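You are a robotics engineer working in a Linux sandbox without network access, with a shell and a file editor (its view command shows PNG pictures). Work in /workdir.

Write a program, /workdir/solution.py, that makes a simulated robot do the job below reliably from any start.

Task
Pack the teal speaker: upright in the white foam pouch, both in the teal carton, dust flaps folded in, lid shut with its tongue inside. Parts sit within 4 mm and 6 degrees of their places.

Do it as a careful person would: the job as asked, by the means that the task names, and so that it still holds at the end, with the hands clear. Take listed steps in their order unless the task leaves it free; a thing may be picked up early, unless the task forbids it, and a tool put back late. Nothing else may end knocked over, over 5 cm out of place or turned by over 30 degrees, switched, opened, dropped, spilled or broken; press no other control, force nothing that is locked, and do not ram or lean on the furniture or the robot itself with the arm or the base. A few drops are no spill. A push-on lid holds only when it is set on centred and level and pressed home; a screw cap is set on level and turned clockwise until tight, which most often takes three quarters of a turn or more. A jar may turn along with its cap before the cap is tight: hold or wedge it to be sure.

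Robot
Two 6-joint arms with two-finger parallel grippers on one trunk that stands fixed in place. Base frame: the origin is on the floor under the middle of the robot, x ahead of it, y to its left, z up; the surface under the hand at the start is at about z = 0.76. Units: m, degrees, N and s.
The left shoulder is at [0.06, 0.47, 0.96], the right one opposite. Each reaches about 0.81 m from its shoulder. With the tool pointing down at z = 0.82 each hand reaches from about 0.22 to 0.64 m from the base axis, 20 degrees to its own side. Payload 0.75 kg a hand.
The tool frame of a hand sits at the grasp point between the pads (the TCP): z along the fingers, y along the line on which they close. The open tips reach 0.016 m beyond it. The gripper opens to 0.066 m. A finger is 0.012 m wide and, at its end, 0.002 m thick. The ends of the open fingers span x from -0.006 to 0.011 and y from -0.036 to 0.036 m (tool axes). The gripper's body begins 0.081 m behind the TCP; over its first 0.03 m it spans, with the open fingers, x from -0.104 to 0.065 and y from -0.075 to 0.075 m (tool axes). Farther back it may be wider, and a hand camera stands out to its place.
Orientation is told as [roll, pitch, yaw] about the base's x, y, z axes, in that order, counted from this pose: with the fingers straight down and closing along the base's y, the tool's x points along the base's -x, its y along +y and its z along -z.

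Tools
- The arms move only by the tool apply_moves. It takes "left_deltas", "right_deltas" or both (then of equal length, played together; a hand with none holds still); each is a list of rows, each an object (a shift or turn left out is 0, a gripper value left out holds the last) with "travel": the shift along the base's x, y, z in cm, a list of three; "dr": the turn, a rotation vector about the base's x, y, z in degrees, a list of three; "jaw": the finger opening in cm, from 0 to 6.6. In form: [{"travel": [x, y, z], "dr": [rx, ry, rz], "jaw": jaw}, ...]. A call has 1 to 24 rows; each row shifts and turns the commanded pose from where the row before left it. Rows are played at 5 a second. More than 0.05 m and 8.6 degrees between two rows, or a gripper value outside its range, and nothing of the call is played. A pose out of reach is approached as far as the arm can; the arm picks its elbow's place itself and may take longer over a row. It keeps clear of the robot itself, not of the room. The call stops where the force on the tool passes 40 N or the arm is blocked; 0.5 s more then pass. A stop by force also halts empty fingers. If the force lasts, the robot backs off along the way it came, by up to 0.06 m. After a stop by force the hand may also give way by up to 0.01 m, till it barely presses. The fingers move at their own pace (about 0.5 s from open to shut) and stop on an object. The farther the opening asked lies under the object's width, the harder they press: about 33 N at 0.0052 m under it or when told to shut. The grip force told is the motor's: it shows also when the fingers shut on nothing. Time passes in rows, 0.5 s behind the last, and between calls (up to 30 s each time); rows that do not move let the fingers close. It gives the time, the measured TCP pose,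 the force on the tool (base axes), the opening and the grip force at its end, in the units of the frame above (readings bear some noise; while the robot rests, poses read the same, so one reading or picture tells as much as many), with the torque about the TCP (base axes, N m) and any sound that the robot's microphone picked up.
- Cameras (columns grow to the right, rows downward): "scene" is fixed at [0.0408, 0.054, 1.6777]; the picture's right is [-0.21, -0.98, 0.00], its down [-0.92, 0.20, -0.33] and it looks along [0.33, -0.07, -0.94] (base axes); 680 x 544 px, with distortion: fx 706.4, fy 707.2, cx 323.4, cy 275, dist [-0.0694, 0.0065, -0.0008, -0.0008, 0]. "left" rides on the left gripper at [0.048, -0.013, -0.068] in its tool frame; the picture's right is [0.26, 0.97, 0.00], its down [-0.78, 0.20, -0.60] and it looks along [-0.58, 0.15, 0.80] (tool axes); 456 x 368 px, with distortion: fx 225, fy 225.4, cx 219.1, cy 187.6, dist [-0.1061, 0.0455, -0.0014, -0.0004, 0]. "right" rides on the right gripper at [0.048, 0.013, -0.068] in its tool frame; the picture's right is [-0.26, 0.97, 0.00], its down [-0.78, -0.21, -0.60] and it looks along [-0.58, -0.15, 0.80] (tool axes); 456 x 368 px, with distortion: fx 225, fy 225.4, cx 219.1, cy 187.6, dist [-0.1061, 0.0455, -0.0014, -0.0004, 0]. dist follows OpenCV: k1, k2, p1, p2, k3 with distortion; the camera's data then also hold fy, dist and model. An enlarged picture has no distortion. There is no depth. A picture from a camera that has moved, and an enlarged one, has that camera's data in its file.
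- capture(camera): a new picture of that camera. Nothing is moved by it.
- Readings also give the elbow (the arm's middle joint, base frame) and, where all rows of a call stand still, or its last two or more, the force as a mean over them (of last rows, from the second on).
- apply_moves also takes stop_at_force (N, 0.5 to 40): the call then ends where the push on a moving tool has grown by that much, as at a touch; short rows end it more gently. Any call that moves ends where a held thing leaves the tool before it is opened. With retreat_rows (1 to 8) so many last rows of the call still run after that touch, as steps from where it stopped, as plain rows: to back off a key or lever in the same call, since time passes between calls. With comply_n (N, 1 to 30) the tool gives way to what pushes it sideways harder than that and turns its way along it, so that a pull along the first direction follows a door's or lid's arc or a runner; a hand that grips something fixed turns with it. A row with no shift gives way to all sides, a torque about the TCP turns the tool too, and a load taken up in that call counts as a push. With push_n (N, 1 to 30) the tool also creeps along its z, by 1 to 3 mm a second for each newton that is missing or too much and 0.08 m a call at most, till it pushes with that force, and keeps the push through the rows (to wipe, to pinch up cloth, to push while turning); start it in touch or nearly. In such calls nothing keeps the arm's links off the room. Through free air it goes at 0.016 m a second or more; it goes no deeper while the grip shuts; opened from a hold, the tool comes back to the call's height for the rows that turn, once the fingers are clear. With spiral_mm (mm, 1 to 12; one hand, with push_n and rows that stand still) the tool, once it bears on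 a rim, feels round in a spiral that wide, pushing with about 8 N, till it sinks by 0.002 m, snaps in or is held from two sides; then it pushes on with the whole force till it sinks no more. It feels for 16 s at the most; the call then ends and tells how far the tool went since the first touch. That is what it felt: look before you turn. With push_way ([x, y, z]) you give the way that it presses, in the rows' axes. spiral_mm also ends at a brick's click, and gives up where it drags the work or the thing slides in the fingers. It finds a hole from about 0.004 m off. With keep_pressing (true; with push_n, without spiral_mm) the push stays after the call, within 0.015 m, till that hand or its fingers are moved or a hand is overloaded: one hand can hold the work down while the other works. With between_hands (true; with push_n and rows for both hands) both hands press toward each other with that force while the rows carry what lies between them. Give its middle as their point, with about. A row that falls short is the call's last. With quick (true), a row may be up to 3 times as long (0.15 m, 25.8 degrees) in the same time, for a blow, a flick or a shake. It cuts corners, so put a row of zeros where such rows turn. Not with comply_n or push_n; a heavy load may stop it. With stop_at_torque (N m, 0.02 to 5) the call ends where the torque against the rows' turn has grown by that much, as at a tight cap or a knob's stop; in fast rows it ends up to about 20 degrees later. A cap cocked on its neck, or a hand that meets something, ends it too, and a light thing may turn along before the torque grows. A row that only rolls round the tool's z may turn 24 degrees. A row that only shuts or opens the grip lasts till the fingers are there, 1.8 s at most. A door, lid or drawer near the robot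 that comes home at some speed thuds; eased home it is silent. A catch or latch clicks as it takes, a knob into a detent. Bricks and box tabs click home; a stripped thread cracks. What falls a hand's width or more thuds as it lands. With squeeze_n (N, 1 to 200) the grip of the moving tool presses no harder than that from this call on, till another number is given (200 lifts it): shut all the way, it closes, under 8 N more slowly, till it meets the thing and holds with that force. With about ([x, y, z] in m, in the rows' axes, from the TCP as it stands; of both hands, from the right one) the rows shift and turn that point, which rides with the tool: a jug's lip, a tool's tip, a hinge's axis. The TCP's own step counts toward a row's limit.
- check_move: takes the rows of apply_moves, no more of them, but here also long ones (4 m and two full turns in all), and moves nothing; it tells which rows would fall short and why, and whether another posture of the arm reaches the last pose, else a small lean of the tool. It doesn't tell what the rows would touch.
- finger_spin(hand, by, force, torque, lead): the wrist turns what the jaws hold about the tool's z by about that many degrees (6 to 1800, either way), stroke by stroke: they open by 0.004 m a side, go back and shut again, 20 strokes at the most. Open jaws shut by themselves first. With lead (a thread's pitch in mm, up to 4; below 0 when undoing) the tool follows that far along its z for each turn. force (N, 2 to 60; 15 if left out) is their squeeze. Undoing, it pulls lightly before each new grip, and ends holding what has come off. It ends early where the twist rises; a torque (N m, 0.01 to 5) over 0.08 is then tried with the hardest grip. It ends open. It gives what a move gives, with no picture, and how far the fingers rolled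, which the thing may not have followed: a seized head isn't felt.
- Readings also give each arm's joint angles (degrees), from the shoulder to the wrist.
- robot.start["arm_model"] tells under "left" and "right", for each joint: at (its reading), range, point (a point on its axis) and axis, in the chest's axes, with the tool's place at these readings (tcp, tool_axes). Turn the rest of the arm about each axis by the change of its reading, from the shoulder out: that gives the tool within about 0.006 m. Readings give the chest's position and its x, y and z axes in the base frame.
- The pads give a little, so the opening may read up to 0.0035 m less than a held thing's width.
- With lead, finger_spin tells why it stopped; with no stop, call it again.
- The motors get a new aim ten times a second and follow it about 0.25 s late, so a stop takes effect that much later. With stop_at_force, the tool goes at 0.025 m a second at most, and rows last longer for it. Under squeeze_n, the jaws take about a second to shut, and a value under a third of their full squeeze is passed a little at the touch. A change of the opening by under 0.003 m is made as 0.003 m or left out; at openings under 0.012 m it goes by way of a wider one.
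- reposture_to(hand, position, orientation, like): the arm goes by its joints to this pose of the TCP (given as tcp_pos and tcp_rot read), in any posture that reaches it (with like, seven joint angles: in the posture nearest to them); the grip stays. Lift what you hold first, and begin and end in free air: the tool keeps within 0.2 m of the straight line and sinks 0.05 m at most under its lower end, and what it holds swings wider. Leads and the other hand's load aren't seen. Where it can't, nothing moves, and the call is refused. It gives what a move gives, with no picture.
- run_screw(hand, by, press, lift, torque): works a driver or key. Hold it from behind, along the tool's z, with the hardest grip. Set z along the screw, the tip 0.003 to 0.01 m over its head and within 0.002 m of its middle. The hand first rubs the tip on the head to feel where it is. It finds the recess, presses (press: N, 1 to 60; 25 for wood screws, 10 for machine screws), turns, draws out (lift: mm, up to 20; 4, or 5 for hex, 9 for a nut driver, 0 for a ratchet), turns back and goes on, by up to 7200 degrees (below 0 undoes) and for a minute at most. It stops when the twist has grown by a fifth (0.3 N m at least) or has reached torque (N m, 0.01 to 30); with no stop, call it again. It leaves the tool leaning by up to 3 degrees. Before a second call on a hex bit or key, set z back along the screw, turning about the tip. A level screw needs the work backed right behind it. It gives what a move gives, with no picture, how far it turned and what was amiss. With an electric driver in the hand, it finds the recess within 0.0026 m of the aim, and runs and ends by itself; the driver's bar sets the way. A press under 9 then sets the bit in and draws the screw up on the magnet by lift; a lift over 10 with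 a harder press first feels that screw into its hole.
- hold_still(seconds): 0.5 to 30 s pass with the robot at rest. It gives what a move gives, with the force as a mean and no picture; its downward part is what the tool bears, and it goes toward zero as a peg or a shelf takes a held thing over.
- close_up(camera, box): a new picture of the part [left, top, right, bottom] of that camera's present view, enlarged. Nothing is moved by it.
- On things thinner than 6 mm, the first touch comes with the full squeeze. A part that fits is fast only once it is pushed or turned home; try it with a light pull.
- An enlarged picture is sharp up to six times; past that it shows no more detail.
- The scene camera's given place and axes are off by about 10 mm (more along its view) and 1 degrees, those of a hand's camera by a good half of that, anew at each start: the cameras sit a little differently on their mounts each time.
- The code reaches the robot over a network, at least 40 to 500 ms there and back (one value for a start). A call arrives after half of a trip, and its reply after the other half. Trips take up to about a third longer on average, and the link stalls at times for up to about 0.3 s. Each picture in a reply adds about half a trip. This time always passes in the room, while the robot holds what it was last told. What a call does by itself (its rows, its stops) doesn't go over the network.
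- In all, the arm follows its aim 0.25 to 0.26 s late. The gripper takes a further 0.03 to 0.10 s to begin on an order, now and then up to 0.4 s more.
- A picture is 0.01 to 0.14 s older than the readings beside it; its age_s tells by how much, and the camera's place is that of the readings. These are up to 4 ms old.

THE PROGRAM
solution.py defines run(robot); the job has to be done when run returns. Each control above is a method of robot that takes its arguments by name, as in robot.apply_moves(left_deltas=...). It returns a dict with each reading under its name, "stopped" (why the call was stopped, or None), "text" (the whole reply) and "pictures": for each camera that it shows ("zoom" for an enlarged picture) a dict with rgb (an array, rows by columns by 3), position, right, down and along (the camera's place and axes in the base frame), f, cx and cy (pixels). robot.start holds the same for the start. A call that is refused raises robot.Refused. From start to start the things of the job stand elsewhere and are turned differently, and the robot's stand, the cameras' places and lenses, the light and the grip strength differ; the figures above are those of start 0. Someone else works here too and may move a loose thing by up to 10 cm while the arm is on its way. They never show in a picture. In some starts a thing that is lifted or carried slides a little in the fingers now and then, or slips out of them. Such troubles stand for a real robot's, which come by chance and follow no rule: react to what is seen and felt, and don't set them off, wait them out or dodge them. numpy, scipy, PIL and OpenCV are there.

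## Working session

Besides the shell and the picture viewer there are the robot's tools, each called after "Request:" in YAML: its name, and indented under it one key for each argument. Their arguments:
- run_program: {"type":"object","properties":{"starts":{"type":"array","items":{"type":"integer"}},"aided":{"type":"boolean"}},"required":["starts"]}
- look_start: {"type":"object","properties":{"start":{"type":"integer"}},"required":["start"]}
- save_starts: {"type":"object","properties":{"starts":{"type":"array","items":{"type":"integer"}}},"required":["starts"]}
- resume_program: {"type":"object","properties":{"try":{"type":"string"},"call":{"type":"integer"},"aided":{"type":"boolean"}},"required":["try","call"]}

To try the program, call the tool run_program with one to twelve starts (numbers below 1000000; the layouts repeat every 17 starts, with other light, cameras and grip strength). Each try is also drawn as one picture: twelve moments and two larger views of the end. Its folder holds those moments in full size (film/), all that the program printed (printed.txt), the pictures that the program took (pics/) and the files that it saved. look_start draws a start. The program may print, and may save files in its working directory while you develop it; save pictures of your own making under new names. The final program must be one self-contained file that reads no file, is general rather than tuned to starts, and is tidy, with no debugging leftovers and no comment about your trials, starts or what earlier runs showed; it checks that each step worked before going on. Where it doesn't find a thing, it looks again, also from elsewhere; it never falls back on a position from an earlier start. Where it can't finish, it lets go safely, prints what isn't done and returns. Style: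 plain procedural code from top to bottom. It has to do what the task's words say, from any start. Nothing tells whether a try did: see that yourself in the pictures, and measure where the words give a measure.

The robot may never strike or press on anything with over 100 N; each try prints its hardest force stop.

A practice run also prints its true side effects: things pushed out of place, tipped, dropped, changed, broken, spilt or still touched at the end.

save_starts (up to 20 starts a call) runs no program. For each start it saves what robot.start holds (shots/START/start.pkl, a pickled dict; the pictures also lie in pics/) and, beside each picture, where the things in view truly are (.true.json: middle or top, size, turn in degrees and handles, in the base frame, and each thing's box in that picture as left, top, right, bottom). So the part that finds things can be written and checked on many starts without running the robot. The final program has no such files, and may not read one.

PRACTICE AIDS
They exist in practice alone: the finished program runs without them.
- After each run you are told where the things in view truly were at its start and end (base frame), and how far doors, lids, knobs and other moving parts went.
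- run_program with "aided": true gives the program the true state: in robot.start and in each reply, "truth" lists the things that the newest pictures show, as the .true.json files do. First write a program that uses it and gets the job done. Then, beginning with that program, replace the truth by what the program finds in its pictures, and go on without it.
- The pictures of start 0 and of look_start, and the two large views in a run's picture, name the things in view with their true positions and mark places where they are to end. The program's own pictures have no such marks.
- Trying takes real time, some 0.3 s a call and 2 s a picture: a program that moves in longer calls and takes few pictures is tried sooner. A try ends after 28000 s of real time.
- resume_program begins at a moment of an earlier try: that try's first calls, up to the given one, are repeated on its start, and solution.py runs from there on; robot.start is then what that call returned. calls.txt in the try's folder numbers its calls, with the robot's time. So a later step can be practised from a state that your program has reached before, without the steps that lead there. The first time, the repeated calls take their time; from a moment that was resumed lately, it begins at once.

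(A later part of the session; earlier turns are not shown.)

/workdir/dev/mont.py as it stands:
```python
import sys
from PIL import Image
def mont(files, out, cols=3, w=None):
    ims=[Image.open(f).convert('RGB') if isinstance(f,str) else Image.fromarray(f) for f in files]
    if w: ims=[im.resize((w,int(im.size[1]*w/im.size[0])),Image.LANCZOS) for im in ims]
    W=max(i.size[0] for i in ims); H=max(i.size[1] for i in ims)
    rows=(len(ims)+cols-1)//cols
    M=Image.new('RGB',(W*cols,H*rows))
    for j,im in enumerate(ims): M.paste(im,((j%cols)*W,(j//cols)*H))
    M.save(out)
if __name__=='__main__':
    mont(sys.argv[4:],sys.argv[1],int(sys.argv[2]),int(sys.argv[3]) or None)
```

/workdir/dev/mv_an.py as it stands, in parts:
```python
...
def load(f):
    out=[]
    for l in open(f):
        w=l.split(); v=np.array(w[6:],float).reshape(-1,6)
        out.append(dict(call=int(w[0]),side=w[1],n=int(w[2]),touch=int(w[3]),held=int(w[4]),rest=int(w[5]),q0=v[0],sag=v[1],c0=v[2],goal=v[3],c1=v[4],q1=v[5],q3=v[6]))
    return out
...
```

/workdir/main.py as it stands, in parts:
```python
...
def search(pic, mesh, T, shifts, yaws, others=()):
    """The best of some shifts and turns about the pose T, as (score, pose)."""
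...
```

```bash
cd /workdir; cat src/e_look.py
```

```text
# ---------------------------------------------------------------- finding the things

MAT_DEPTH = 0.28
FREE = [0.03] * 3 + [0.1] * 3                        # how far a fit may shift and turn a pose
STANDING = [0.03, 0.03, 0.0005, 0.002, 0.002, 0.1]
FORM_SPREAD = {'speaker': [], 'pouch': [1e-4], 'carton': [0.05] * 4}


def new_thing(name):
    thing = dict(name=name, pose=None, touches=0, carried=0, contents=[])
    reshape(thing, FIRST_FORM[name])
    return thing


def reshape(thing, form):
    """Give a thing its form, its mesh and points along its edges to keep clear of."""
    mesh = BUILD[thing['name']](form)
    ends = mesh['V'][mesh['E'][:, :2]]
    points = np.concatenate([ends[:, 0] + u * (ends[:, 1] - ends[:, 0]) for u in np.linspace(0, 1, 12)])
    points = points[np.unique(np.round(points / 0.008), axis=0, return_index=True)[1]]
    thing.update(form=np.array(form), mesh=mesh, points=points)


def meshes_of(things, view, but=()):
    """The meshes of the things with a known place, as seen from a camera at that pose."""
    return [moved(thing['mesh'], inv(view) @ thing['pose']) for thing in things.values()
            if thing['pose'] is not None and thing['name'] not in but]


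def find_on_bench(pic, view, thing):
    """Search a picture of the bench for a thing; returns its pose or None."""
    name, top = thing['name'], HEIGHT[thing['name']]
    white, teal = channels(pic)[..., 0] > 0.3, channels(pic)[..., 1] > 0.3
    share = cv2.blur(np.float32(teal if name == 'speaker' else white | teal), (25, 25))
    shifts, loaded = grid(0.04, 0.004), name == 'carton' and thing['contents']
    for form in [thing['form'], *LATER_FOLDS] if loaded else [thing['form']]:
        yaws = np.arange(0, 180 if name == 'pouch' else 360, 6) * DEG
        if loaded and form[LID] < 120 * DEG:
            yaws = np.arange(-72, 73, 6) * DEG
        mesh, found = BUILD[name](form), []
        for x, y in itertools.product(np.arange(0.25, 0.66, 0.08), np.arange(-0.32, 0.33, 0.08)):
            T = inv(view) @ shift(x, y, TABLE)
            uv = pixels(pic, apply(T, shifts + [0, 0, top]))
            likely = (sample(share, uv[None])[0] > 0.3) & in_view(pic, uv)
            if likely.any():
                found.append(search(pic, mesh, T, shifts[likely], yaws))
        T, _, quality = best_of(fit(pic, BUILD[name], T, form, (), [0.03] * 5 + [0.2] + FORM_SPREAD[name])
                                for _, T in sorted(found, key=lambda entry: -entry[0])[:8])
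        if quality > 0.74 and tilt_of(view @ T) < 10 * DEG:
            reshape(thing, form)
            ray = apply(view @ T, [0, 0, top]) - view[:3, 3]
            place = view[:3, 3] + ray * (TABLE + top - view[2, 3]) / ray[2]
            return frame(rz(yaw_of(view @ T)), place - [0, 0, top])
    return None


def find_by_hand(arms, thing):
    """Search the bench for a thing from several places with the hands' cameras."""
    for arm in arms:
        park(arm)
    for arm, aside in itertools.product(arms, (0.18, 0.03)):
        R = ry(5 * DEG) @ DOWN
        H = leaned(arm, frame(R, [0.30, aside * np.sign(arm['shoulder'][1]), TABLE + 0.30]), TIP, 30 * DEG)
        if H is not None and not arm['held']:
            move(arm, [H], step=0.045, jaw=WIDE)
            pic = arm['robot'].capture(camera=arm['side'])['pictures'][arm['side']]
            pose = find_on_bench(pic, hand(arm) @ arm['mount'], thing)
            park(arm)
            if pose is not None:
                return pose
    raise Trouble('the %s is not in sight' % thing['name'])


def work_area(pic, things):
    """The corners of the patch of the black mat from its near edge to the farthest of the things.

    The near edge may be hidden or dark, so it is reckoned from the far one, where the green bench begins.
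    """
    feet = np.concatenate([apply(thing['pose'], rounded(*HALF_SIZE[name], 0, 0)) for name, thing in things.items()])
    low, high = feet.min(0)[:2], feet.max(0)[:2]
    x, y = np.meshgrid(np.arange(0.45, low[0] + MAT_DEPTH + 0.04, 0.002), np.arange(-0.25, 0.25, 0.004))
    points = apply(inv(camera_of(pic)), np.stack([x, y, np.full_like(x, TABLE)], -1))
    rgb = np.log(sample(np.float32(pic['rgb']), pixels(pic, points)) + 8)
    step = np.float32([[-1] * 8 + [0] * 3 + [1] * 8]) / 8
    greener = np.median(cv2.filter2D(np.clip(rgb[..., 1] - rgb[..., 0], -0.4, 0.4), -1, step), axis=0)
    if greener.max() > 0.08:
        low[0] = min(low[0], x[0, greener.argmax()] - MAT_DEPTH)
    return np.array([low - [0, 0.02], high + [0, 0.02]])


def find_fingers(arm):
    """Find where the camera sits on the hand from the outline of the open fingers.

    They are as dark as the mat, so each pixel is taken from the brightest of all pictures so far.
    """
    form, T = np.array([arm['gap']]), inv(arm['given'])
    pic = arm['robot'].close_up(camera=arm['side'], box=[0, 0, *arm['lens']['rgb'].shape[1::-1]])['pictures']['zoom']
    arm['brightest'] = np.maximum(arm['brightest'], pic['rgb'])
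    pic = dict(pic, rgb=arm['brightest'])

    def near_tips(edges):
        return edges['P'][:, 2] > -0.025

    edges = outline(fingers_mesh(form), T, step=0.002)
    edges = pick_rows(edges, near_tips(edges))
    smooth = cv2.GaussianBlur(channels(pic)[..., 2], (0, 0), 1.2)
    slopes = np.stack([cv2.Sobel(smooth, cv2.CV_32F, 1, 0), cv2.Sobel(smooth, cv2.CV_32F, 0, 1)], -1) / 4
    shifts, scores = grid(0.018, 0.001, axes=3), []
    for some in np.array_split(shifts, 20):
        slope = sample(slopes, pixels(pic, apply(T, edges['P'])[None] + some[:, None]))
        darker = np.maximum(-(slope * on_screen(pic, T, edges)[1]).sum(-1), 0)
        scores.append(np.minimum(darker * (darker / (norm(slope, axis=-1) + 1e-6)) ** 4, 0.06).mean(1))
    T = frame(p=shifts[np.concatenate(scores).argmax()]) @ T
    arm['mount'] = inv(fit(pic, fingers_mesh, T, form, (), [0.01] * 3 + [0.006] * 3 + [1e-6], 0.0015, near_tips)[0])


def calibrate(arm):
    """Find the joints' offsets: things stand upright on the bench and stay put between views."""
    def misses(x):
        trim, out, last = from_six(x[6:]), [x / np.repeat([1.5 * DEG, 0.001, 0.5 * DEG], [6, 3, 3])], {}
        for key, q, seen in arm['views']:
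            T = forward(arm, q + x[:6]) @ trim @ arm['mount'] @ seen
            noise = 0.6 * DEG if key[0] == 'carton' else 0.3 * DEG
            out += [T[:2, 2] / noise, [(T[2, 3] - TABLE - HEIGHT[key[0]]) / 0.003]]
            if key in last:
                out.append(to_six(inv(last[key]) @ T)[[0, 1, 2, 5]] / [0.0005, 0.0005, 0.001, 0.2 * DEG])
            last[key] = T
        return np.concatenate(out)

    x = np.r_[arm['offset'], to_six(arm['trim'])]
    for scale in (8, 1.5):
        x = least_squares(misses, x, loss='cauchy', f_scale=scale, x_scale=0.01, max_nfev=15).x
    arm['offset'], arm['trim'] = x[:6], from_six(x[6:])


def hand_picture(arm, points):
    """An enlarged picture from the hand's camera round some points in the base frame."""
    if arm['held']:
        points = np.r_[points, apply(hand(arm) @ arm['hold'], padded(arm['held']['mesh'], 0.008))]
    pic = enlarge(arm['robot'], arm['side'], arm['lens'], apply(inv(hand(arm) @ arm['mount']), points))
    if pic is None:
        raise Trouble('the %s hand does not see its work' % arm['side'])
    arm['q'] = inverse(arm, camera_of(pic) @ inv(arm['given']))
    return pic, hand(arm) @ arm['mount']


def in_hand(arm):
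    """The meshes of the fingers and of what they hold, in the camera's frame."""
    meshes = [fingers_mesh([arm['gap']])]
    if arm['held']:
        meshes.append(moved(arm['held']['mesh'], arm['hold']))
    return [moved(mesh, inv(arm['mount'])) for mesh in meshes]


def check_load(arm):
    if arm['held'] and arm['held']['name'] != 'carton' and arm['gap'] < 0.03:
        name = arm['held']['name']
        forget_load(arm)
        raise Trouble('the %s is not in the fingers' % name)


def measure_hold(arm, things, pic):
    """See how the load sits in the fingers, where it may have slid or swung; False if it is not made out.

    The empty pouch gives too much to be measured, and the carton is held too near.
    """
    check_load(arm)
    thing = arm['held']
    if thing['name'] == 'carton' or thing['name'] == 'pouch' and not thing['contents']:
        return True
    others = in_hand(arm)[:1] + meshes_of(things, hand(arm) @ arm['mount'])
    spread = [0.01] * 3 + [0.05] * 3 + [0.03] * len(thing['form'])
    changes = [shift(x, 0, z) for z in (0, -0.008) for x in (0, 0.01, -0.01, 0.02, -0.02)]
    for change in changes + [frame(ry(swing * DEG)) for swing in (12, -12, 25, -25)]:
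        grip = frame(p=apply(inv(arm['hold']), TIP))
        T, form, quality = fit(pic, BUILD[thing['name']], inv(arm['mount']) @ arm['hold'] @ grip @ change @ inv(grip),
                               thing['form'], others, spread, 0.006, is_bright)
        if quality > 0.6:
            arm['hold'] = arm['mount'] @ T
            reshape(thing, form)
            return True
    return False


def look(arm, things, name, doubt=0.015, spread=STANDING, needed=True, least=0.62):
    """Measure a standing thing with the hand's camera; doubt is how far off it may be.

    Returns the picture and the thing's pose in the camera's frame.
    """
    thing, top = things[name], HEIGHT[name]
    for doubt in (doubt, 0.07) if needed else (doubt,):
        pic, view = hand_picture(arm, apply(thing['pose'], padded(thing['mesh'], doubt)))
        if arm['held'] and not measure_hold(arm, things, pic):
            raise Trouble('the %s has moved in the fingers' % arm['held']['name'])
        others, form = in_hand(arm) + meshes_of(things, view, but=[name]), thing['form']
        yaws = np.linspace(-1, 1, 7) * min(300 * doubt, 15) * DEG
        T = search(pic, thing['mesh'], inv(view) @ thing['pose'], grid(doubt, 0.002), yaws, others)[1]
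        if name == 'carton':
            if needed and thing['contents']:
                form = search_folds(pic, T, form, others + [moved(mesh, T) for mesh in thing['contents']])
            form = np.where(np.abs(form - OPEN_FOLDS) < 10 * DEG, OPEN_FOLDS, form)
        T, form, quality = fit(pic, BUILD[name], T, form, others, spread + FORM_SPREAD[name], min(doubt, 0.008))
        if quality > least and tilt_of(view @ T) < 10 * DEG:
            break
    else:
        if needed:
            raise Trouble('the %s is not where it was seen before' % name)
        return pic, None
    if spread is FREE and quality > 0.8 and len(arm['views']) < 14:
        arm['views'].append(((name, thing['touches']), arm['q'], T @ shift(z=top)))
        calibrate(arm)
    thing['pose'] = levelled(hand(arm) @ arm['mount'] @ T, top)
    reshape(thing, form)
    return pic, T


def bearing(arm, point):
    return np.arctan2(point[1] - arm['shoulder'][1], point[0] - arm['shoulder'][0])


def viewpoint(arm, thing, yaw, distance, lean=0):
    """A pose from which the hand's camera sees a thing's top past the fingertips, or None."""
    target = apply(thing['pose'], [0, 0, HEIGHT[thing['name']]])
    sight = distance * unit(np.array([-0.25, 0, 1])) + arm['mount'][:3, 3]
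    sight += np.array([-0.03, 0, 0.04]) * (thing['name'] == 'carton')
    for lean in np.arange(lean, 50 * DEG, 3 * DEG):
        R = turn(-lean * rz(bearing(arm, target))[:, 1]) @ rz(yaw) @ DOWN
        H = frame(R, target - R @ sight)
        H = shift(z=max(0, TABLE + OVER_ALL + 0.03 * np.sin(lean) - apply(H, TIP)[2])) @ H
        if reaches(arm, H, spare=8 * DEG):
            return H
    return None


def view_from_above(arm, things, name, yaw=None, doubt=0.02):
    """Move the empty hand over a thing, turned to about that yaw, and look at it."""
    thing = things[name]
    yaw = yaw_of(hand(arm) @ frame(DOWN)) if yaw is None else yaw
    for yaw in (yaw, bearing(arm, thing['pose'][:3, 3])):
        H = viewpoint(arm, thing, yaw, 0.19)
        if H is not None:
            move(arm, [lifted(arm, hand(arm), OVER_ALL), H], step=0.04, jaw=WIDE, squeeze_n=200)
            whole = name == 'pouch' or name == 'carton' and thing['form'][:3].min() > 120 * DEG
            return look(arm, things, name, doubt, FREE if whole else STANDING)
    raise Trouble('the %s arm cannot look at the %s' % (arm['side'], name))


def get_ready(arm, things, name):
    """Calibrate an arm by looking at a thing from several sides."""
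    find_fingers(arm)
    for swing, distance, lean in ((0, 0.23, 8), (-80, 0.19, 0), (-20, 0.27, 28), (80, 0.19, 0), (20, 0.18, 0)):
        yaw = bearing(arm, things[name]['pose'][:3, 3]) + swing * DEG
        H = viewpoint(arm, things[name], yaw, distance, lean * DEG)
        if H is not None:
            move(arm, [H], step=0.04)
            if len(arm['views']) < 3:
                find_fingers(arm)
            look(arm, things, name, 0.025 if arm['views'] else 0.06, FREE)
    arm['ready'] = True
```

```bash
cd /workdir; ls start0/pics shots | head -40; python3 -c "
import json,glob
f=sorted(glob.glob('shots/0/pics/*scene*true.json'))[0]
for t in json.load(open(f)): print(json.dumps(t)[:420])
"; ls runs/057_start39/film
```

```text
shots:
0
1
10
11
12
13
14
15
16
17
18
19
2
20
21
22
23
24
25
26
27
28
29
3
30
31
32
33
4
5
6
7
8
9

start0/pics:
000_left.json
000_left.png
000_right.json
"time_s"
"things"
00_0s.png
01_37s.png
02_54s.png
03_81s.png
04_99s.png
05_125s.png
06_154s.png
07_192s.png
08_228s.png
09_294s.png
10_347s.png
11_419s.png
```

View /workdir/start0/pics/000_scene.png

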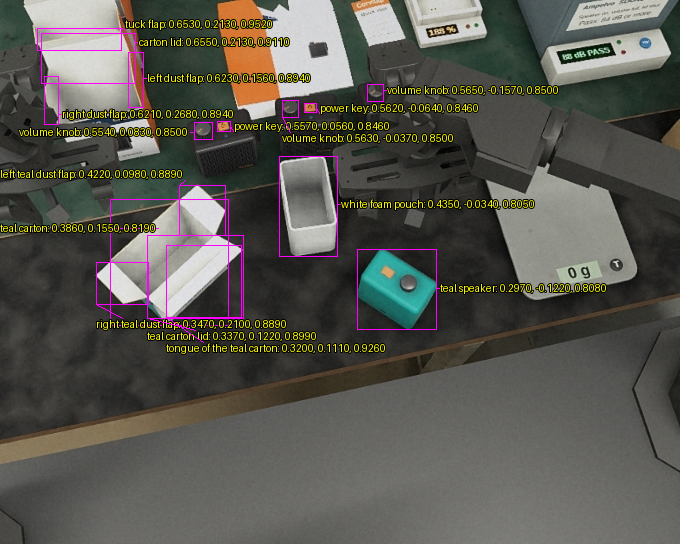

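```bash
cd /workdir; cat > dev/tilt_an.py <<'EOF'
import sys, glob, re, numpy as np
np.set_printoptions(precision=1, suppress=True, linewidth=200)
def vec(s): return np.array([float(x) for x in s.split()])
for kind in ('pouch', 'carton'):
  print('=====', kind)
  rows = []
  for f in sorted(sum((glob.glob('/workdir/runs/%s*/dbg.txt' % a) for a in sys.argv[1:]), [])):
    L = open(f).read().split('\n'); prev = None
    for i, l in enumerate(L):
        m = re.search(r'SHOWS (\w+) True q \[(.*?)\] seat \[(.*?)\] true \[(.*?)\]( \[(.*?)\])?', l)
        if not m: continue
        if m[1] == kind and i + 1 < len(L) and 'SEAT' in L[i+1]:
            j = max(k for k in range(i) if 'CK pick' in L[k] or 'CK stock' in L[k]); B = L[j:i]
            H = [vec(re.search(r'change \[(.*?)\]', b)[1]) for b in B if ' hold True' in b]
            st = [b for b in B if 'settle' in b]
            if H and st:
                tips = vec(re.search(r'tips \[(.*?)\]', [b for b in B if ' hold True' in b][-1])[1])
                turn = vec(re.search(r'turn \[(.*?)\]', st[-1])[1])
                mv = [x for x in L[:i] if '== move' in x][-1].split()
                true = vec(m[4])[:2]
                d = true - (prev if kind == 'carton' and prev is not None else 0)
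                print(f.split('/')[-2][1:].ljust(11), mv[4][0], mv[6].rjust(2), 'first', H[0][[2, 3, 4]], 'sum', np.sum(H, 0)[[3, 4]], 'tips', tips, 'turn', turn[:2], 'seat', vec(m[3]), 'prev', prevseat if kind == 'carton' else '', 'd', d, m[6] and vec(m[6])[:2])
        prev, prevseat = vec(m[4])[:2], vec(m[3])
EOF
python3 dev/tilt_an.py 052 053 054 056 057
```

```text
===== pouch
52_start17  r 10 first [0.  1.3 0.4] sum [1.3 0.4] tips [-0.4 -0.7 67.5] turn [-0.   0.2] seat [ 3.9 -1.2] prev  d [-3.1  1.8] None
52_start18  r 10 first [-0.7  0.7 -0.3] sum [ 0.6 -0.5] tips [ 0.9 -0.6 70.7] turn [ 0.1 -0. ] seat [ 0.4 -0.2] prev  d [-0.  0.] None
52_start19  r 20 first [0.3 1.  0.2] sum [0.9 0.2] tips [-0.1 -0.4 68.8] turn [-0.  -0.1] seat [ 2.6 -1.8] prev  d [ 3.4 -2.1] None
52_start29  r  0 first [-0.6  0.   0.7] sum [0.6 0.2] tips [ 0.6 -0.6 65.1] turn [0.1 0.1] seat [-2.1  1.8] prev  d [ 2.1 -2.3] None
52_start30  r 10 first [ 0.5  0.1 -0.1] sum [1.3 0.5] tips [ 2.1 -1.2 67.5] turn [-0.  -0.1] seat [-3.9  1.8] prev  d [-3.7  1.7] None
52_start32  r 20 first [-12.5  -0.3   0.2] sum [-0.5  0.2] tips [ 1.  -0.3 81.7] turn [-0.1 -0.3] seat [-0.2  1.6] prev  d [-0.  2.] None
53_start20  r 10 first [-0.4  0.5  0.3] sum [0.1 0.1] tips [-1.1 -0.4 69. ] turn [0.1 0.4] seat [ 0.9 -1.9] prev  d [ 1.2 -1.9] None
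53_start21  r 10 first [-10.6  -0.2  -0.4] sum [0.9 0. ] tips [ 0.2 -1.  77.1] turn [ 0.1 -0.2] seat [-0.2  0. ] prev  d [-0.  0.] None
53_start22  r  0 first [0.  1.3 0. ] sum [0.8 0.1] tips [-1.  -0.6 68.3] turn [-0.2  0.1] seat [ 1.  -1.8] prev  d [-1.  2.] None
53_start29  r  0 first [-0.9 -0.1  0.5] sum [0.7 0. ] tips [ 0.8 -0.6 65.5] turn [0.2 0.2] seat [0.1 1.9] prev  d [-0.2 -2.2] None
53_start30  r 10 first [-0.  -0.2 -0.1] sum [1.  0.4] tips [ 2.3 -1.2 68.9] turn [-0.1  0. ] seat [-3.   1.3] prev  d [-2.8  1.6] None
53_start32  r 20 first [-4.1 -1.3  0.5] sum [-0.6  1. ] tips [ 0.5 -0.3 73. ] turn [-0.1 -0. ] seat [ 1.1 -1. ] prev  d [ 1. -2.] None
54_start23  r  0 first [-0.   1.1  0.7] sum [0.9 0.5] tips [ 0.2 -0.6 68.5] turn [ 0.1 -0.6] seat [ 3.5 -1.6] prev  d [ 2.9 -1.3] None
54_start24  r 20 first [-1.   0.8 -0.1] sum [ 0.6 -0.4] tips [-0.9 -0.7 68.2] turn [ 0.2 -0. ] seat [-1.9  0.2] prev  d [-2.  -0.2] None
54_start25  r 10 first [-0.5 -0.3 -0.3] sum [0.3 0. ] tips [-0.6 -0.9 69.3] turn [0.3 0. ] seat [-1.2  0.2] prev  d [ 0.7 -0.7] None
54_start26  r  0 first [-1.3 -0.5  0.3] sum [0.1 0.4] tips [ 0.4 -0.8 67.5] turn [-0.  -0.3] seat [1.9 0.8] prev  d [2. 1.] None
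54_start27  r 10 first [-0.6 -0.4 -0.4] sum [ 0.2 -0.1] tips [ 0.9 -0.7 67.5] turn [-0.1  0.1] seat [-0.1  1.7] prev  d [ 0.  -2.2] None
54_start28  r 10 first [-0.1  0.2  0.4] sum [1.2 0.5] tips [-0.3 -0.5 67. ] turn [ 0.3 -0.1] seat [ 1.9 -1.1] prev  d [ 2.8 -1.6] None
54_start31  r 10 first [ 0.1  0.2 -0.1] sum [ 0.2 -0.2] tips [ 3.4 -0.8 67.7] turn [-0.1 -0. ] seat [ 0.3 -1.3] prev  d [-1.3  1.5] None
54_start33  r 10 first [-0.2  0.4  0.4] sum [0.3 0.5] tips [-0.  -0.4 68.2] turn [-0.8  0. ] seat [ 1.5 -1.8] prev  d [-2.4  2.1] None
56_start35  r  0 first [-0.4  0.2 -0.3] sum [0.4 0.2] tips [-0.7 -1.  68. ] turn [-0.5 -0.3] seat [ 2.4 -0.3] prev  d [ 2.2 -0.1] None
56_start36  r  0 first [-0.1 -0.1 -0.8] sum [-0.2 -0.7] tips [-0.4 -0.5 69.3] turn [-0.3 -0.3] seat [0.9 0.6] prev  d [1.4 0.4] None
56_start37  r 10 first [-0.1  0.1  0.3] sum [-0.1  0.3] tips [-0.3 -0.4 67.7] turn [-0. -0.] seat [ 1.7 -1. ] prev  d [ 1.7 -1.1] None
56_start43  r  0 first [-1.   0.3 -0.3] sum [0.4 0.1] tips [ 1.9 -0.9 67. ] turn [0.1 0.1] seat [-3.5  1.5] prev  d [-3.9  2.1] None
57_start38  r 20 first [-0.1  0.5 -0.2] sum [ 0.3 -0.2] tips [ 0.6 -0.7 67.3] turn [ 0.1 -0.1] seat [-4.1 -1.1] prev  d [-4.1 -1.2] None
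57_start39  r 10 first [-9.   0.5  0.8] sum [1.4 0.6] tips [-0.9 -1.  76.9] turn [-0.1  0. ] seat [0.7 1.8] prev  d [-1. -2.] None
57_start40  r  0 first [-0.3  0.9  0. ] sum [0.7 0. ] tips [-0.4 -0.6 68.7] turn [-0.2 -0. ] seat [ 1.9 -1.9] prev  d [ 2.3 -1.9] None
57_start41  r 20 first [-0.4  0.8 -0.2] sum [ 0.8 -0.1] tips [-0.1 -1.  69.8] turn [-0.1  0.4] seat [ 1.3 -1.7] prev  d [ 1.3 -1.8] None
57_start44  r 10 first [-0.  -0.2 -0.3] sum [0.5 0.2] tips [ 1.6 -0.2 68. ] turn [-0.1  0.3] seat [-3.9  1.6] prev  d [ 4.5 -2.2] None
57_start45  r 10 first [-18.    0.2   0.2] sum [0.7 0.4] tips [ 2.6 -0.4 85.4] turn [0.2 0.2] seat [-1.6  0.1] prev  d [-1.9  0.5] None
57_start46  r  0 first [-1.3  0.2 -0.3] sum [2.  2.1] tips [ 2.1 -1.3 69.8] turn [ 0.1 -0.1] seat [-3.9  1.2] prev  d [ 4.  -1.5] None
57_start47  r 10 first [-0.6  0.2 -0.1] sum [1.3 0.4] tips [ 0.6 -1.1 68.4] turn [-0.   0.1] seat [-3.9  1.8] prev  d [-3.8  1.7] None
57_start48  r 10 first [-0.2  0.4 -0.3] sum [ 0.1 -0.5] tips [-1.  -0.5 68.5] turn [0.1 0.2] seat [-0.1 -0.7] prev  d [-0.6  0.8] None
57_start49  r 20 first [0.6 0.4 0.3] sum [1.  0.2] tips [ 1.5 -0.7 65.6] turn [-0.1  0. ] seat [-2.   1.3] prev  d [-2.  1.] None
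===== carton
52_start17  l  0 first [-0.   0.1 -0.1] sum [0.1 0.1] tips [-0.8  0.1 69.2] turn [-0. -0.] seat [0.6 1. ] prev [-1.8  0.1] d [-1.  -0.1] [-0.8  2.1]
52_start18  l 10 first [-10.3   2.1   0.3] sum [2.4 0.2] tips [ 1.6  0.1 81.7] turn [ 0.1 -0.1] seat [ 0.2 -3.6] prev [0.2 0.1] d [-1.  0.] [-0.2 -3. ]
52_start19  l 20 first [-0.1 -0.   0.3] sum [0.  0.3] tips [-0.1  0.1 70.3] turn [ 0.3 -0. ] seat [-0.6 -1.8] prev [-0.6  0.1] d [2.1 0.9] [0. 0.]
52_start30  l 20 first [-0.5 -0.1 -0. ] sum [-0.1  0. ] tips [ 0.9 -0.3 67.9] turn [0.3 0.1] seat [ 0.5 -3.4] prev [-1.1 -0.3] d [0.  0.1] [-0.2 -2. ]
52_start32  l 10 first [-4.3  1.8  0.3] sum [1.8 0.3] tips [-1.3  0.1 74.5] turn [-0.2  0.1] seat [-0.5  0.6] prev [-0.2  1.6] d [ 0. -2.] [0.1 1. ]
53_start20  l  0 first [-0.2 -0.3 -0. ] sum [0. 0.] tips [-0.5 -0.  66.7] turn [ 0.  -0.2] seat [-0.9  0.5] prev [ 1.  -0.1] d [ 1.1 -0.6] [ 1.  -0.1]
53_start21  l 20 first [-0.  -0.   0.4] sum [1.7 0.3] tips [ 1.2  0.1 73.6] turn [0.3 0. ] seat [-1.2 -3. ] prev [-0.5 -0.4] d [0.  0.1] [-0.2 -2. ]
53_start22  l  0 first [ 0.1 -0.1  0.1] sum [-0.2  0.1] tips [ 1.  -0.  68.6] turn [ 0.1 -0.3] seat [-0.1  0.3] prev [0.9 0.1] d [0.  0.1] [1.1 0.9]
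53_start29  l  0 first [-6.8  0.9 -1.5] sum [ 1.  -1.4] tips [-0.1 -0.  78.5] turn [0.2 0. ] seat [-1.1 -0.6] prev [ 0.3 -0.2] d [-1.   0.1] [-1.   0.1]
53_start30  l 20 first [-0.2 -0.1  0.1] sum [0.  0.2] tips [ 0.5 -0.2 70.1] turn [-0.   0.1] seat [ 1.3 -2.2] prev [ 2.1 -0.2] d [-2.9  1.1] [-0.  0.]
53_start32  l  0 first [ 0.1 -0.4 -0.3] sum [-0.3 -0.3] tips [ 0.5  0.1 70.7] turn [ 0.1 -0.1] seat [-1.6  1.5] prev [ 1.1 -1. ] d [0. 2.] [-1.  2.]
54_start23  l  0 first [-0.2 -0.1  0.1] sum [-0.3  0.1] tips [-1.5  0.1 69. ] turn [ 0.4 -0.1] seat [-2.3 -4.4] prev [-1.4  0.1] d [2.2 1.9] [-1.3 -2.9]
54_start24  l  0 first [ 0.6  0.1 -0.2] sum [-0.3  0. ] tips [-0.5  0.3 71.3] turn [ 0.1 -0. ] seat [ 4.7 -4. ] prev [-1.8  0.2] d [-2.   0.3] [ 1.7 -3.2]
54_start27  l 10 first [ 0.1 -0.3  0.1] sum [-0.3  0. ] tips [-1.  -0.2 69.3] turn [ 0.2 -0.3] seat [ 1.4 -4.2] prev [-0.1 -0.2] d [ 0.9 -0.1] [ 0.9 -2. ]
54_start28  l  0 first [ 0.5 -0.1 -0.2] sum [ 0.  -0.1] tips [-0.6 -0.2 70.7] turn [-0.5 -0.1] seat [2.9 4.3] prev [1.8 0.2] d [-2.2 -2. ] [3.2 1.7]
54_start31  l 10 first [0.2 0.  0.1] sum [0.2 0. ] tips [ 1.2  0.1 69.4] turn [ 0.3 -0. ] seat [-0.4 -3.2] prev [0.2 0.2] d [1.1 0.9] [-0.1 -2. ]
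54_start33  l  0 first [-0.5  0.1  0. ] sum [0.1 0. ] tips [-1.1  0.3 70.6] turn [0.2 0.2] seat [-2.2 -0. ] prev [1.6 0.1] d [-1.   0.1] [0.1 1. ]
56_start35  l 10 first [-2.8  1.3  0.1] sum [ 1.4 -0.1] tips [ 1.4  0.1 74.7] turn [ 0.  -0.2] seat [-0.7 -0. ] prev [-0.9 -0.2] d [0.  0.1] [1.1 0.9]
56_start36  l 20 first [-0.3 -1.1 -0.1] sum [-0.3 -0.2] tips [-0.1  0.1 70. ] turn [ 0.6 -0.1] seat [ 1.3 -4.3] prev [ 0.9 -0.2] d [-0.9  2. ] [ 0.9 -2.1]
56_start37  l  0 first [ 0.2 -0.2  0.3] sum [0.  0.1] tips [ 1.8  0.1 68.9] turn [0.2 0.3] seat [-0.4 -0.3] prev [1.1 0.2] d [ 0.1 -0.5] [ 1.  -0.1]
56_start43  l  0 first [-0.1 -0.2 -0.2] sum [-0.  -0.2] tips [-0.2 -0.1 71.2] turn [ 0.2 -0. ] seat [ 2.8 -3.6] prev [-0.6 -0.3] d [0.1 1.1] [ 0.9 -2.1]
57_start38  l 20 first [0.4 0.2 0.2] sum [0.2 0.2] tips [ 0.2  0.1 70.9] turn [-0.1  0.1] seat [-1.7  2.5] prev [0.3 0.3] d [-1.9  1.1] [-0.8  2.1]
57_start39  l  0 first [-7.3 -0.6  0.6] sum [-0.7  0.7] tips [-0.9  0.1 76.2] turn [ 0. -0.] seat [-3.8  0.5] prev [ 0.7 -0.2] d [-4.   0.3] [-0.9  1.1]
57_start40  l 10 first [ 0.4 -0.1 -0.2] sum [ 0.1 -0.1] tips [ 0.9  0.  69.1] turn [0.1 0.3] seat [2.4 0.4] prev [1.7 0.2] d [ 0.  -0.2] [0.1 1. ]
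57_start41  l  0 first [-0.3  0.2  0.1] sum [-0.2  0.1] tips [ 0.5  0.1 69.6] turn [-0.2  0.1] seat [-3.   1.9] prev [1.3 0.1] d [ 1.9 -1.3] [0.2 2. ]
57_start44  l 10 first [ 0.2 -0.4  0.2] sum [-0.5  0.2] tips [-0.6 -0.2 70.6] turn [ 0.1 -0.2] seat [-1.  -0.5] prev [-0.  -0.2] d [0. 0.] [-1.   0.1]
57_start45  l  0 first [-5.3 -0.5 -1.1] sum [-0.6 -1.1] tips [ 0.1  0.1 74.6] turn [0.  0.2] seat [ 1.4 -0.2] prev [-1.4  0.1] d [0.  0.1] [0. 0.]
57_start46  l  0 first [-0.4 -0.1 -0.1] sum [ 0.  -0.1] tips [-1.2  0.  69.4] turn [-0.1  0.1] seat [-0.4  0. ] prev [-0.5 -0.2] d [-1.  0.] [-1.   0.1]
57_start47  l 20 first [ 0.6  0.2 -0.3] sum [ 0.3 -0.3] tips [ 0.8 -0.1 68.9] turn [-0.2  0.1] seat [0.3 0.5] prev [ 0.3 -0.2] d [ 1.  -0.1] [-1.   0.1]
57_start48  l 10 first [ 0.2  0.  -0.2] sum [ 0.  -0.1] tips [ 1.  -0.1 72.6] turn [0.2 0.1] seat [ 2.  -0.4] prev [-0.1  0.3] d [0. 0.] [ 2.  -0.1]
57_start49  l 10 first [-0.1 -0.1  0. ] sum [-0.3  0. ] tips [-0.8  0.4 66.4] turn [-0.   0.3] seat [ 2.2 -0.1] prev [-2.   1.3] d [ 1.  -0.9] [1.1 0.9]
```

```bash
cd /workdir; python3 dev/mont.py /tmp/m.png 3 520 runs/057_start39/fit_045.jpg runs/057_start39/fit_064.jpg runs/057_start39/fit_067.jpg runs/057_start39/fit_068.jpg runs/057_start39/fit_069.jpg runs/057_start39/fit_070.jpg; ls runs/057_start39/pics | sed -n '60,90p' | tr '\n' ' '; sed -n '105,124p' runs/057_start39/calls.txt | cut -c1-160
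```

```text
093_zoom.png 094_zoom.json 094_zoom.png 097_zoom.json 097_zoom.png 099_zoom.json 099_zoom.png 102_zoom.json 102_zoom.png 104_zoom.json 104_zoom.png 112_zoom.json 112_zoom.png 118_zoom.json 118_zoom.png 120_zoom.json 120_zoom.png 122_zoom.json 122_zoom.png 124_zoom.json 124_zoom.png 137_zoom.json 137_zoom.png 140_zoom.json 140_zoom.png 144_zoom.json 144_zoom.png 150_zoom.json 150_zoom.png 153_zoom.json 153_zoom.png 105 197.5 s apply_moves
106 198.9 s apply_moves
107 200.4 s apply_moves
108 201.7 s apply_moves
109 203.4 s apply_moves
110 209.1 s apply_moves
111 210.8 s apply_moves
112 211.0 s close_up
113 215.1 s apply_moves
114 215.3 s close_up
115 216.8 s apply_moves
116 218.4 s apply_moves
117 220.5 s apply_moves
118 220.8 s close_up
119 222.1 s apply_moves
120 223.4 s apply_moves
121 225.2 s apply_moves
122 227.7 s apply_moves
123 227.9 s close_up
124 231.1 s apply_moves
```

View /tmp/m.png

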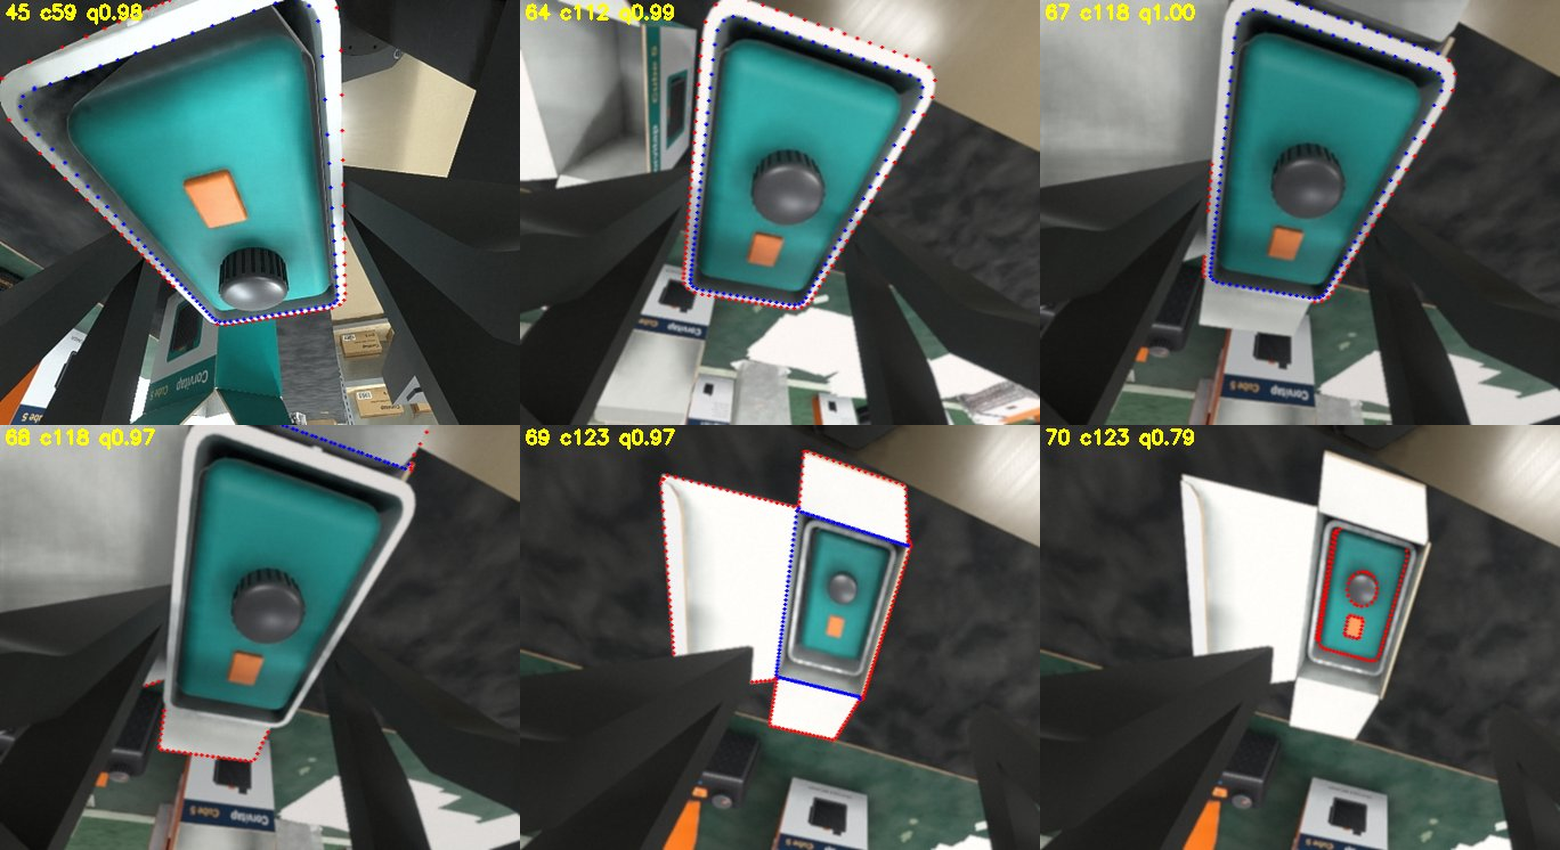

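```bash
cd /workdir; cat dev/lib.py | head -40; cat dev/seat_test.py | head -40; cat src/b_shapes.py; cat runs/057_start39/pics/118_zoom.json | head -c 600
```

```text
import numpy as np, pickle
from scipy.spatial.transform import Rotation as Rot
R0 = np.diag([-1., 1., -1.])
def pose(r, h):
    return np.array(r[h+'_tcp_pos']), Rot.from_euler('xyz', r[h+'_tcp_rot'], degrees=True).as_matrix() @ R0
def ori(roll, pitch, yaw):
    return Rot.from_euler('xyz', [roll, pitch, yaw], degrees=True).as_matrix() @ R0
class Bot:
    def __init__(s, robot):
        s.robot = robot; s.r = robot.start; s.log = []
        s.cmd = {h: pose(s.r, h) for h in ('left', 'right')}
        s.truth = robot.start.get('truth')
    def go(s, h, p, R=None, jaw=None, step=0.04, quiet=False, **kw):
        p = np.array(p, float)
        p0, Ra = s.cmd[h]
        if R is None: R = Ra
        rv = Rot.from_matrix(R @ Ra.T).as_rotvec(degrees=True)
        n = int(max(np.linalg.norm(p-p0)/step, np.linalg.norm(rv)/8, 1)+0.999)
        rows = [dict(travel=list((p-p0)/n*100), dr=list(rv/n)) for i in range(n)]
        if jaw is not None: rows[0]['jaw'] = jaw
        for i in range(0, n, 24):
            r = s.r = s.robot.apply_moves(**{h+'_deltas': rows[i:i+24]}, **kw)
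        s.cmd[h] = (p, R)
        q, Q = pose(r, h)
        s.truth = r.get('truth')
        if not quiet: print(h[0], np.round(p,3), 'err', np.round((q-p)*1000, 1), np.round(Rot.from_matrix(Q@R.T).as_rotvec(degrees=True), 1), r[h+'_force'], r[h+'_grip_width'], r['stopped'] or '', r.get('sound',''))
        return r
    def snap(s, c, box=None):
        r = s.robot.capture(camera=c) if box is None else s.robot.close_up(camera=c, box=box)
        s.truth = r.get('truth')
        s.log.append(dict(cam=c, box=box, pic=list(r['pictures'].values())[0], truth=s.truth, read={k: v for k, v in s.r.items() if k not in ('pictures', 'truth', 'text')}, cmd=dict(s.cmd)))
        return r
    def t(s, name):
        for t in s.truth or []:
            if t['name'] == name: return t
    def state(s):
        o = []
        for n in ('teal carton', 'white foam pouch', 'teal speaker'):
            t = s.t(n)
            if t: o.append(f"{n.split()[-1]} {t['centre']} {t.get('yaw')} {t.get('tilt')}")
import sys, glob, re, json, pickle, os; sys.path.insert(0, '/workdir')
import numpy as np, cv2
from PIL import Image
from main import *
np.set_printoptions(precision=2, suppress=True, linewidth=200)
def load(run, n):
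    calls = [int(l.split()[0]) for l in open(f'/workdir/runs/{run}/calls.txt') if 'close_up' in l]
    f = sorted(glob.glob(f'/workdir/runs/{run}/pics/*_zoom.json'))[calls.index(n)][:-5]
    pic = json.load(open(f + '.json')); pic['rgb'] = np.array(Image.open(f + '.png').convert('RGB'))
    return {k: np.array(v) if isinstance(v, list) else v for k, v in pic.items()}
def true_pose(t): return frame(rz(t['yaw']*DEG), [*t['centre'][:2], t['centre'][2]-t['size'][2]/2])
def cases():
    for f in sorted(glob.glob('/workdir/runs/0[345]*/dbg.txt')):
        run = f.split('/')[-2]
        if run[:3] not in sys.argv[1:]: continue
        for l in open(f):
            m = re.match(r'\[(\d+)\] SEAT (\w+)', l)
            if not m: continue
            n, name = int(m[1]), m[2]; container = 'pouch' if name == 'speaker' else 'carton'
            cks = sorted(int(c.split('_')[-1][:-4]) for c in glob.glob(f'/workdir/runs/{run}/ck_*.pkl'))
            k = min(c for c in cks if c >= n)
            if k - n > 5: continue
            arms, things, bench, truth = pickle.load(open(f'/workdir/runs/{run}/ck_{k}.pkl', 'rb'))
            pic = load(run, n)
            arm = min(arms, key=lambda a: norm(hand(a)[:3, 3] - pic['position'])) if k == n else arms[0]
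            arm['q'] = inverse(arm, camera_of(pic) @ inv(arm['given'])); arm['gap'] = 0.066
            view = hand(arm) @ arm['mount']; th = things[container]
            T = search(pic, th['mesh'], inv(view) @ th['pose'], grid(0.02, 0.002), [0], in_hand(arm))[1]
            T, form, q = fit(pic, BUILD[container], T, th['form'], in_hand(arm), FREE + FORM_SPREAD[container], 0.008)
            C = true_pose(truth[container])
            if np.cos(yaw_of(C) - yaw_of(th['pose'])) < 0: C = C @ FLIPS[1]
            yield run, n, name, container, arm, th, pic, T, q, (inv(C) @ true_pose(truth['speaker']))[:3, 3], (inv(C) @ true_pose(truth['pouch']))[:3, 3]
if __name__ == '__main__':
    errs = []
    for run, n, name, container, arm, target, pic, T, q0, true, tp in cases():
        wrap = [moved(pouch_mesh([1]), shift(z=SEAT))] if name == 'pouch' else []
        others = in_hand(arm) + [moved(mesh, T) for mesh in (target['mesh'], *wrap)]
        meant = shift(z=SEAT * (1 + len(wrap)))
        def controls(edges):
            return is_strong(edges) & (np.abs(edges['P'][:, :2]) < [0.03, 0.015]).all(1)
# ---------------------------------------------------------------- shapes
# A mesh has vertices V, triangles F, their colours C and edges E (two vertices, two
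# triangles). A thing's frame lies in the middle of its foot, with x along its length.
# Its 'form' holds what can change in its shape: the carton's folds, the foam's width.

NOTHING, DARK, SHADE, TEAL, WHITE = range(5)
HEIGHT = {'speaker': 0.085, 'pouch': 0.090, 'carton': 0.117}
HALF_SIZE = {'speaker': (0.0435, 0.026), 'pouch': (0.0504, 0.031), 'carton': (0.0565, 0.035)}
FLAP_HINGE, FLAP_LENGTH = (0.0555, 0.116), 0.038
LID_HINGE, LID_LENGTH, TONGUE_LENGTH = (-0.034, 0.118), 0.0667, 0.016
FLAPS, LID, TONGUE = (0, 1), 2, 3                    # the folds: flap at +x, flap at -x, lid, tongue
OPEN_FOLDS = np.array([132, 132, 141, 100]) * DEG
LATER_FOLDS = np.array([[42, 42, 141, 100], [42, 42, 100, 35], [10, 10, 28, 40], [0, 0, 0, 88]]) * DEG
TIP = np.array([0.0036, 0, 0.016])                   # middle of the fingertips, tool axes
WIDE = 0.066
FLIPS = (np.eye(4), frame(rz(np.pi)))


def loft(loops, colours, T=np.eye(4)):
    """A closed mesh through loops of points; colours are: first cap, each band, last cap."""
    n, last = len(loops[0]), (len(loops) - 1) * len(loops[0])
    faces = [(0, i + 1, i, colours[0]) for i in range(1, n - 1)]
    faces += [(last, last + i, last + i + 1, colours[-1]) for i in range(1, n - 1)]
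    for k, i in itertools.product(range(len(loops) - 1), range(n)):
        a, b = k * n + i, k * n + (i + 1) % n
        faces += [(a, b, b + n, colours[k + 1]), (a, b + n, a + n, colours[k + 1])]
    V, F, C = apply(T, np.concatenate(loops)), np.array(faces)[:, :3], np.array(faces)[:, 3]
    if np.linalg.det(V[F]).sum() < 0:
        F = F[:, ::-1]
    sides = {}
    for f, corners in enumerate(F):
        for i in range(3):
            sides.setdefault(tuple(sorted((corners[i], corners[i - 1]))), []).append(f)
    return dict(V=V, F=F, C=C, E=np.array([ends + tuple(f) for ends, f in sides.items()]))


def join(meshes):
    nv = np.cumsum([0] + [len(m['V']) for m in meshes])
    nf = np.cumsum([0] + [len(m['F']) for m in meshes])
    return dict(V=np.concatenate([m['V'] for m in meshes]),
                C=np.concatenate([m['C'] for m in meshes]),
                F=np.concatenate([m['F'] + v for m, v in zip(meshes, nv)]),
                E=np.concatenate([m['E'] + [v, v, f, f] for m, v, f in zip(meshes, nv, nf)]))


def moved(mesh, T):
    return dict(mesh, V=apply(T, mesh['V']))


def rect(x0, x1, y0, y1):
    return [(x0, y0), (x1, y0), (x1, y1), (x0, y1)]


def rounded(a, b, r, z, n=4):
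    return [(sx * (a - r) + r * np.cos(u + k * np.pi / 2), sy * (b - r) + r * np.sin(u + k * np.pi / 2), z)
            for k, (sx, sy) in enumerate([(1, 1), (-1, 1), (-1, -1), (1, -1)])
            for u in np.linspace(0, np.pi / 2, n)]


def slab(outline, z0, z1, colours, T=np.eye(4)):
    return loft([[(x, y, z) for x, y in outline] for z in (z0, z1)], colours, T)


def speaker_mesh(form=()):
    a, b, h, r = HALF_SIZE['speaker'][0], 0.0252, HEIGHT['speaker'], 0.0062
    levels = [(r - r * np.sin(u), r - r * np.cos(u)) for u in np.linspace(0.12, np.pi / 2, 4)]
    levels += [(inset, h - z) for inset, z in levels[::-1]]
    body = loft([rounded(a - i, b - i, r - i, z) for i, z in levels], [TEAL] * 9)
    grille = loft([rounded(0.0392, 0.0378, 0.004, y, 3) for y in (0.023, 0.0268)], [DARK] * 3,
                  frame(rx(np.pi / 2), [0, 0, 0.042]))
    knob = slab([(0.0104 * np.cos(u) - 0.0121, 0.0104 * np.sin(u)) for u in np.arange(16) * np.pi / 8],
                h, 0.0953, [DARK] * 3)
    key = slab(rect(0.0098, 0.0254, -0.0058, 0.0058), h, 0.0867, [DARK] * 3)
    return join([body, grille, knob, key])


def pouch_mesh(form):
    (a, b), h, r, w = HALF_SIZE['pouch'], HEIGHT['pouch'], 0.0077, 0.0031
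    return loft([rounded(a, b, r, 0), rounded(a, b, r, h), rounded(a - w, b - w, r - w, h),
                 rounded(a - w, b - w, r - w, w)], [WHITE, WHITE, WHITE, SHADE, SHADE], np.diag([1, *form, 1, 1]))


def carton_mesh(folds):
    """The carton with its flaps, lid and tongue; a lowered lid darkens what is under it."""
    (a, b), h, w, band, up = HALF_SIZE['carton'], HEIGHT['carton'], 0.0015, 0.096, rx(np.pi / 2)
    shade, teal, white = (SHADE, TEAL, WHITE) if folds[LID] > 60 * DEG else (DARK, DARK, DARK)
    flaps, body = [], [slab(rect(-a, a, -b, b), 0, w, [DARK, DARK, shade])]
    for end, fold in zip((1, -1), folds):
        wall = frame(rz((end + 1) * np.pi / 2) @ up)
        body.append(slab(rect(-a, a, 0, band), b - w, b, [shade, SHADE, WHITE], wall))
        body.append(slab(rect(-a, a, band, h), b - w, b, [shade, SHADE, TEAL], wall))
        body.append(slab(rect(-b, b, 0, FLAP_HINGE[1]), a - w, a + 1e-5, [shade, TEAL, TEAL],
                         frame(rz(end * np.pi / 2) @ up)))
        flap = [(0, -0.033), (-end * FLAP_LENGTH, -0.0297), (-end * FLAP_LENGTH, 0.020), (0, 0.0335)]
        flaps.append(slab(flap, -w / 2, w / 2, [white, white, teal],
                          frame(ry(end * fold), [end * FLAP_HINGE[0], 0, FLAP_HINGE[1]])))
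    hinge = frame(rx(folds[LID]), [0, *LID_HINGE])
    lid = slab(rect(-a, a, 0, LID_LENGTH - w / 2), -w / 2, w / 2, [white, WHITE, TEAL], hinge)
    half = [(0.0545, 0), (0.0545, TONGUE_LENGTH / 2), (0.048, TONGUE_LENGTH)]
    tongue = slab(half + [(-x, y) for x, y in half[::-1]], -w / 2, w / 2, [white, WHITE, WHITE],
                  hinge @ frame(rx(-folds[TONGUE]), [0, LID_LENGTH, 0]))
    return join([*body, *flaps, lid, tongue])


def fingers_mesh(form):
    sections = [(0.016, rect(-0.0014, 0.0086, -0.0002, 0.0016)),
                (-0.038, rect(-0.0222, 0.018, 0.0059, 0.0291)),
                (-0.060, rect(-0.030, 0.026, 0.008, 0.032))]
    return join([loft([[(x, side * (form[0] / 2 + y), z) for x, y in outline] for z, outline in sections],
                      [DARK] * 4) for side in (1, -1)])


BUILD = {'speaker': speaker_mesh, 'pouch': pouch_mesh, 'carton': carton_mesh}
FIRST_FORM = {'speaker': np.zeros(0), 'pouch': np.ones(1), 'carton': OPEN_FOLDS}


{"position": [0.2806, 0.1275, 1.1021], "right": [-0.349, 0.9367, -0.0279], "down": [0.7264, 0.2891, 0.6236], "along": [0.5922, 0.1974, -0.7813], "f": 292.0, "cx": 302.8, "cy": 270.0, "age_s": 0.026}
```

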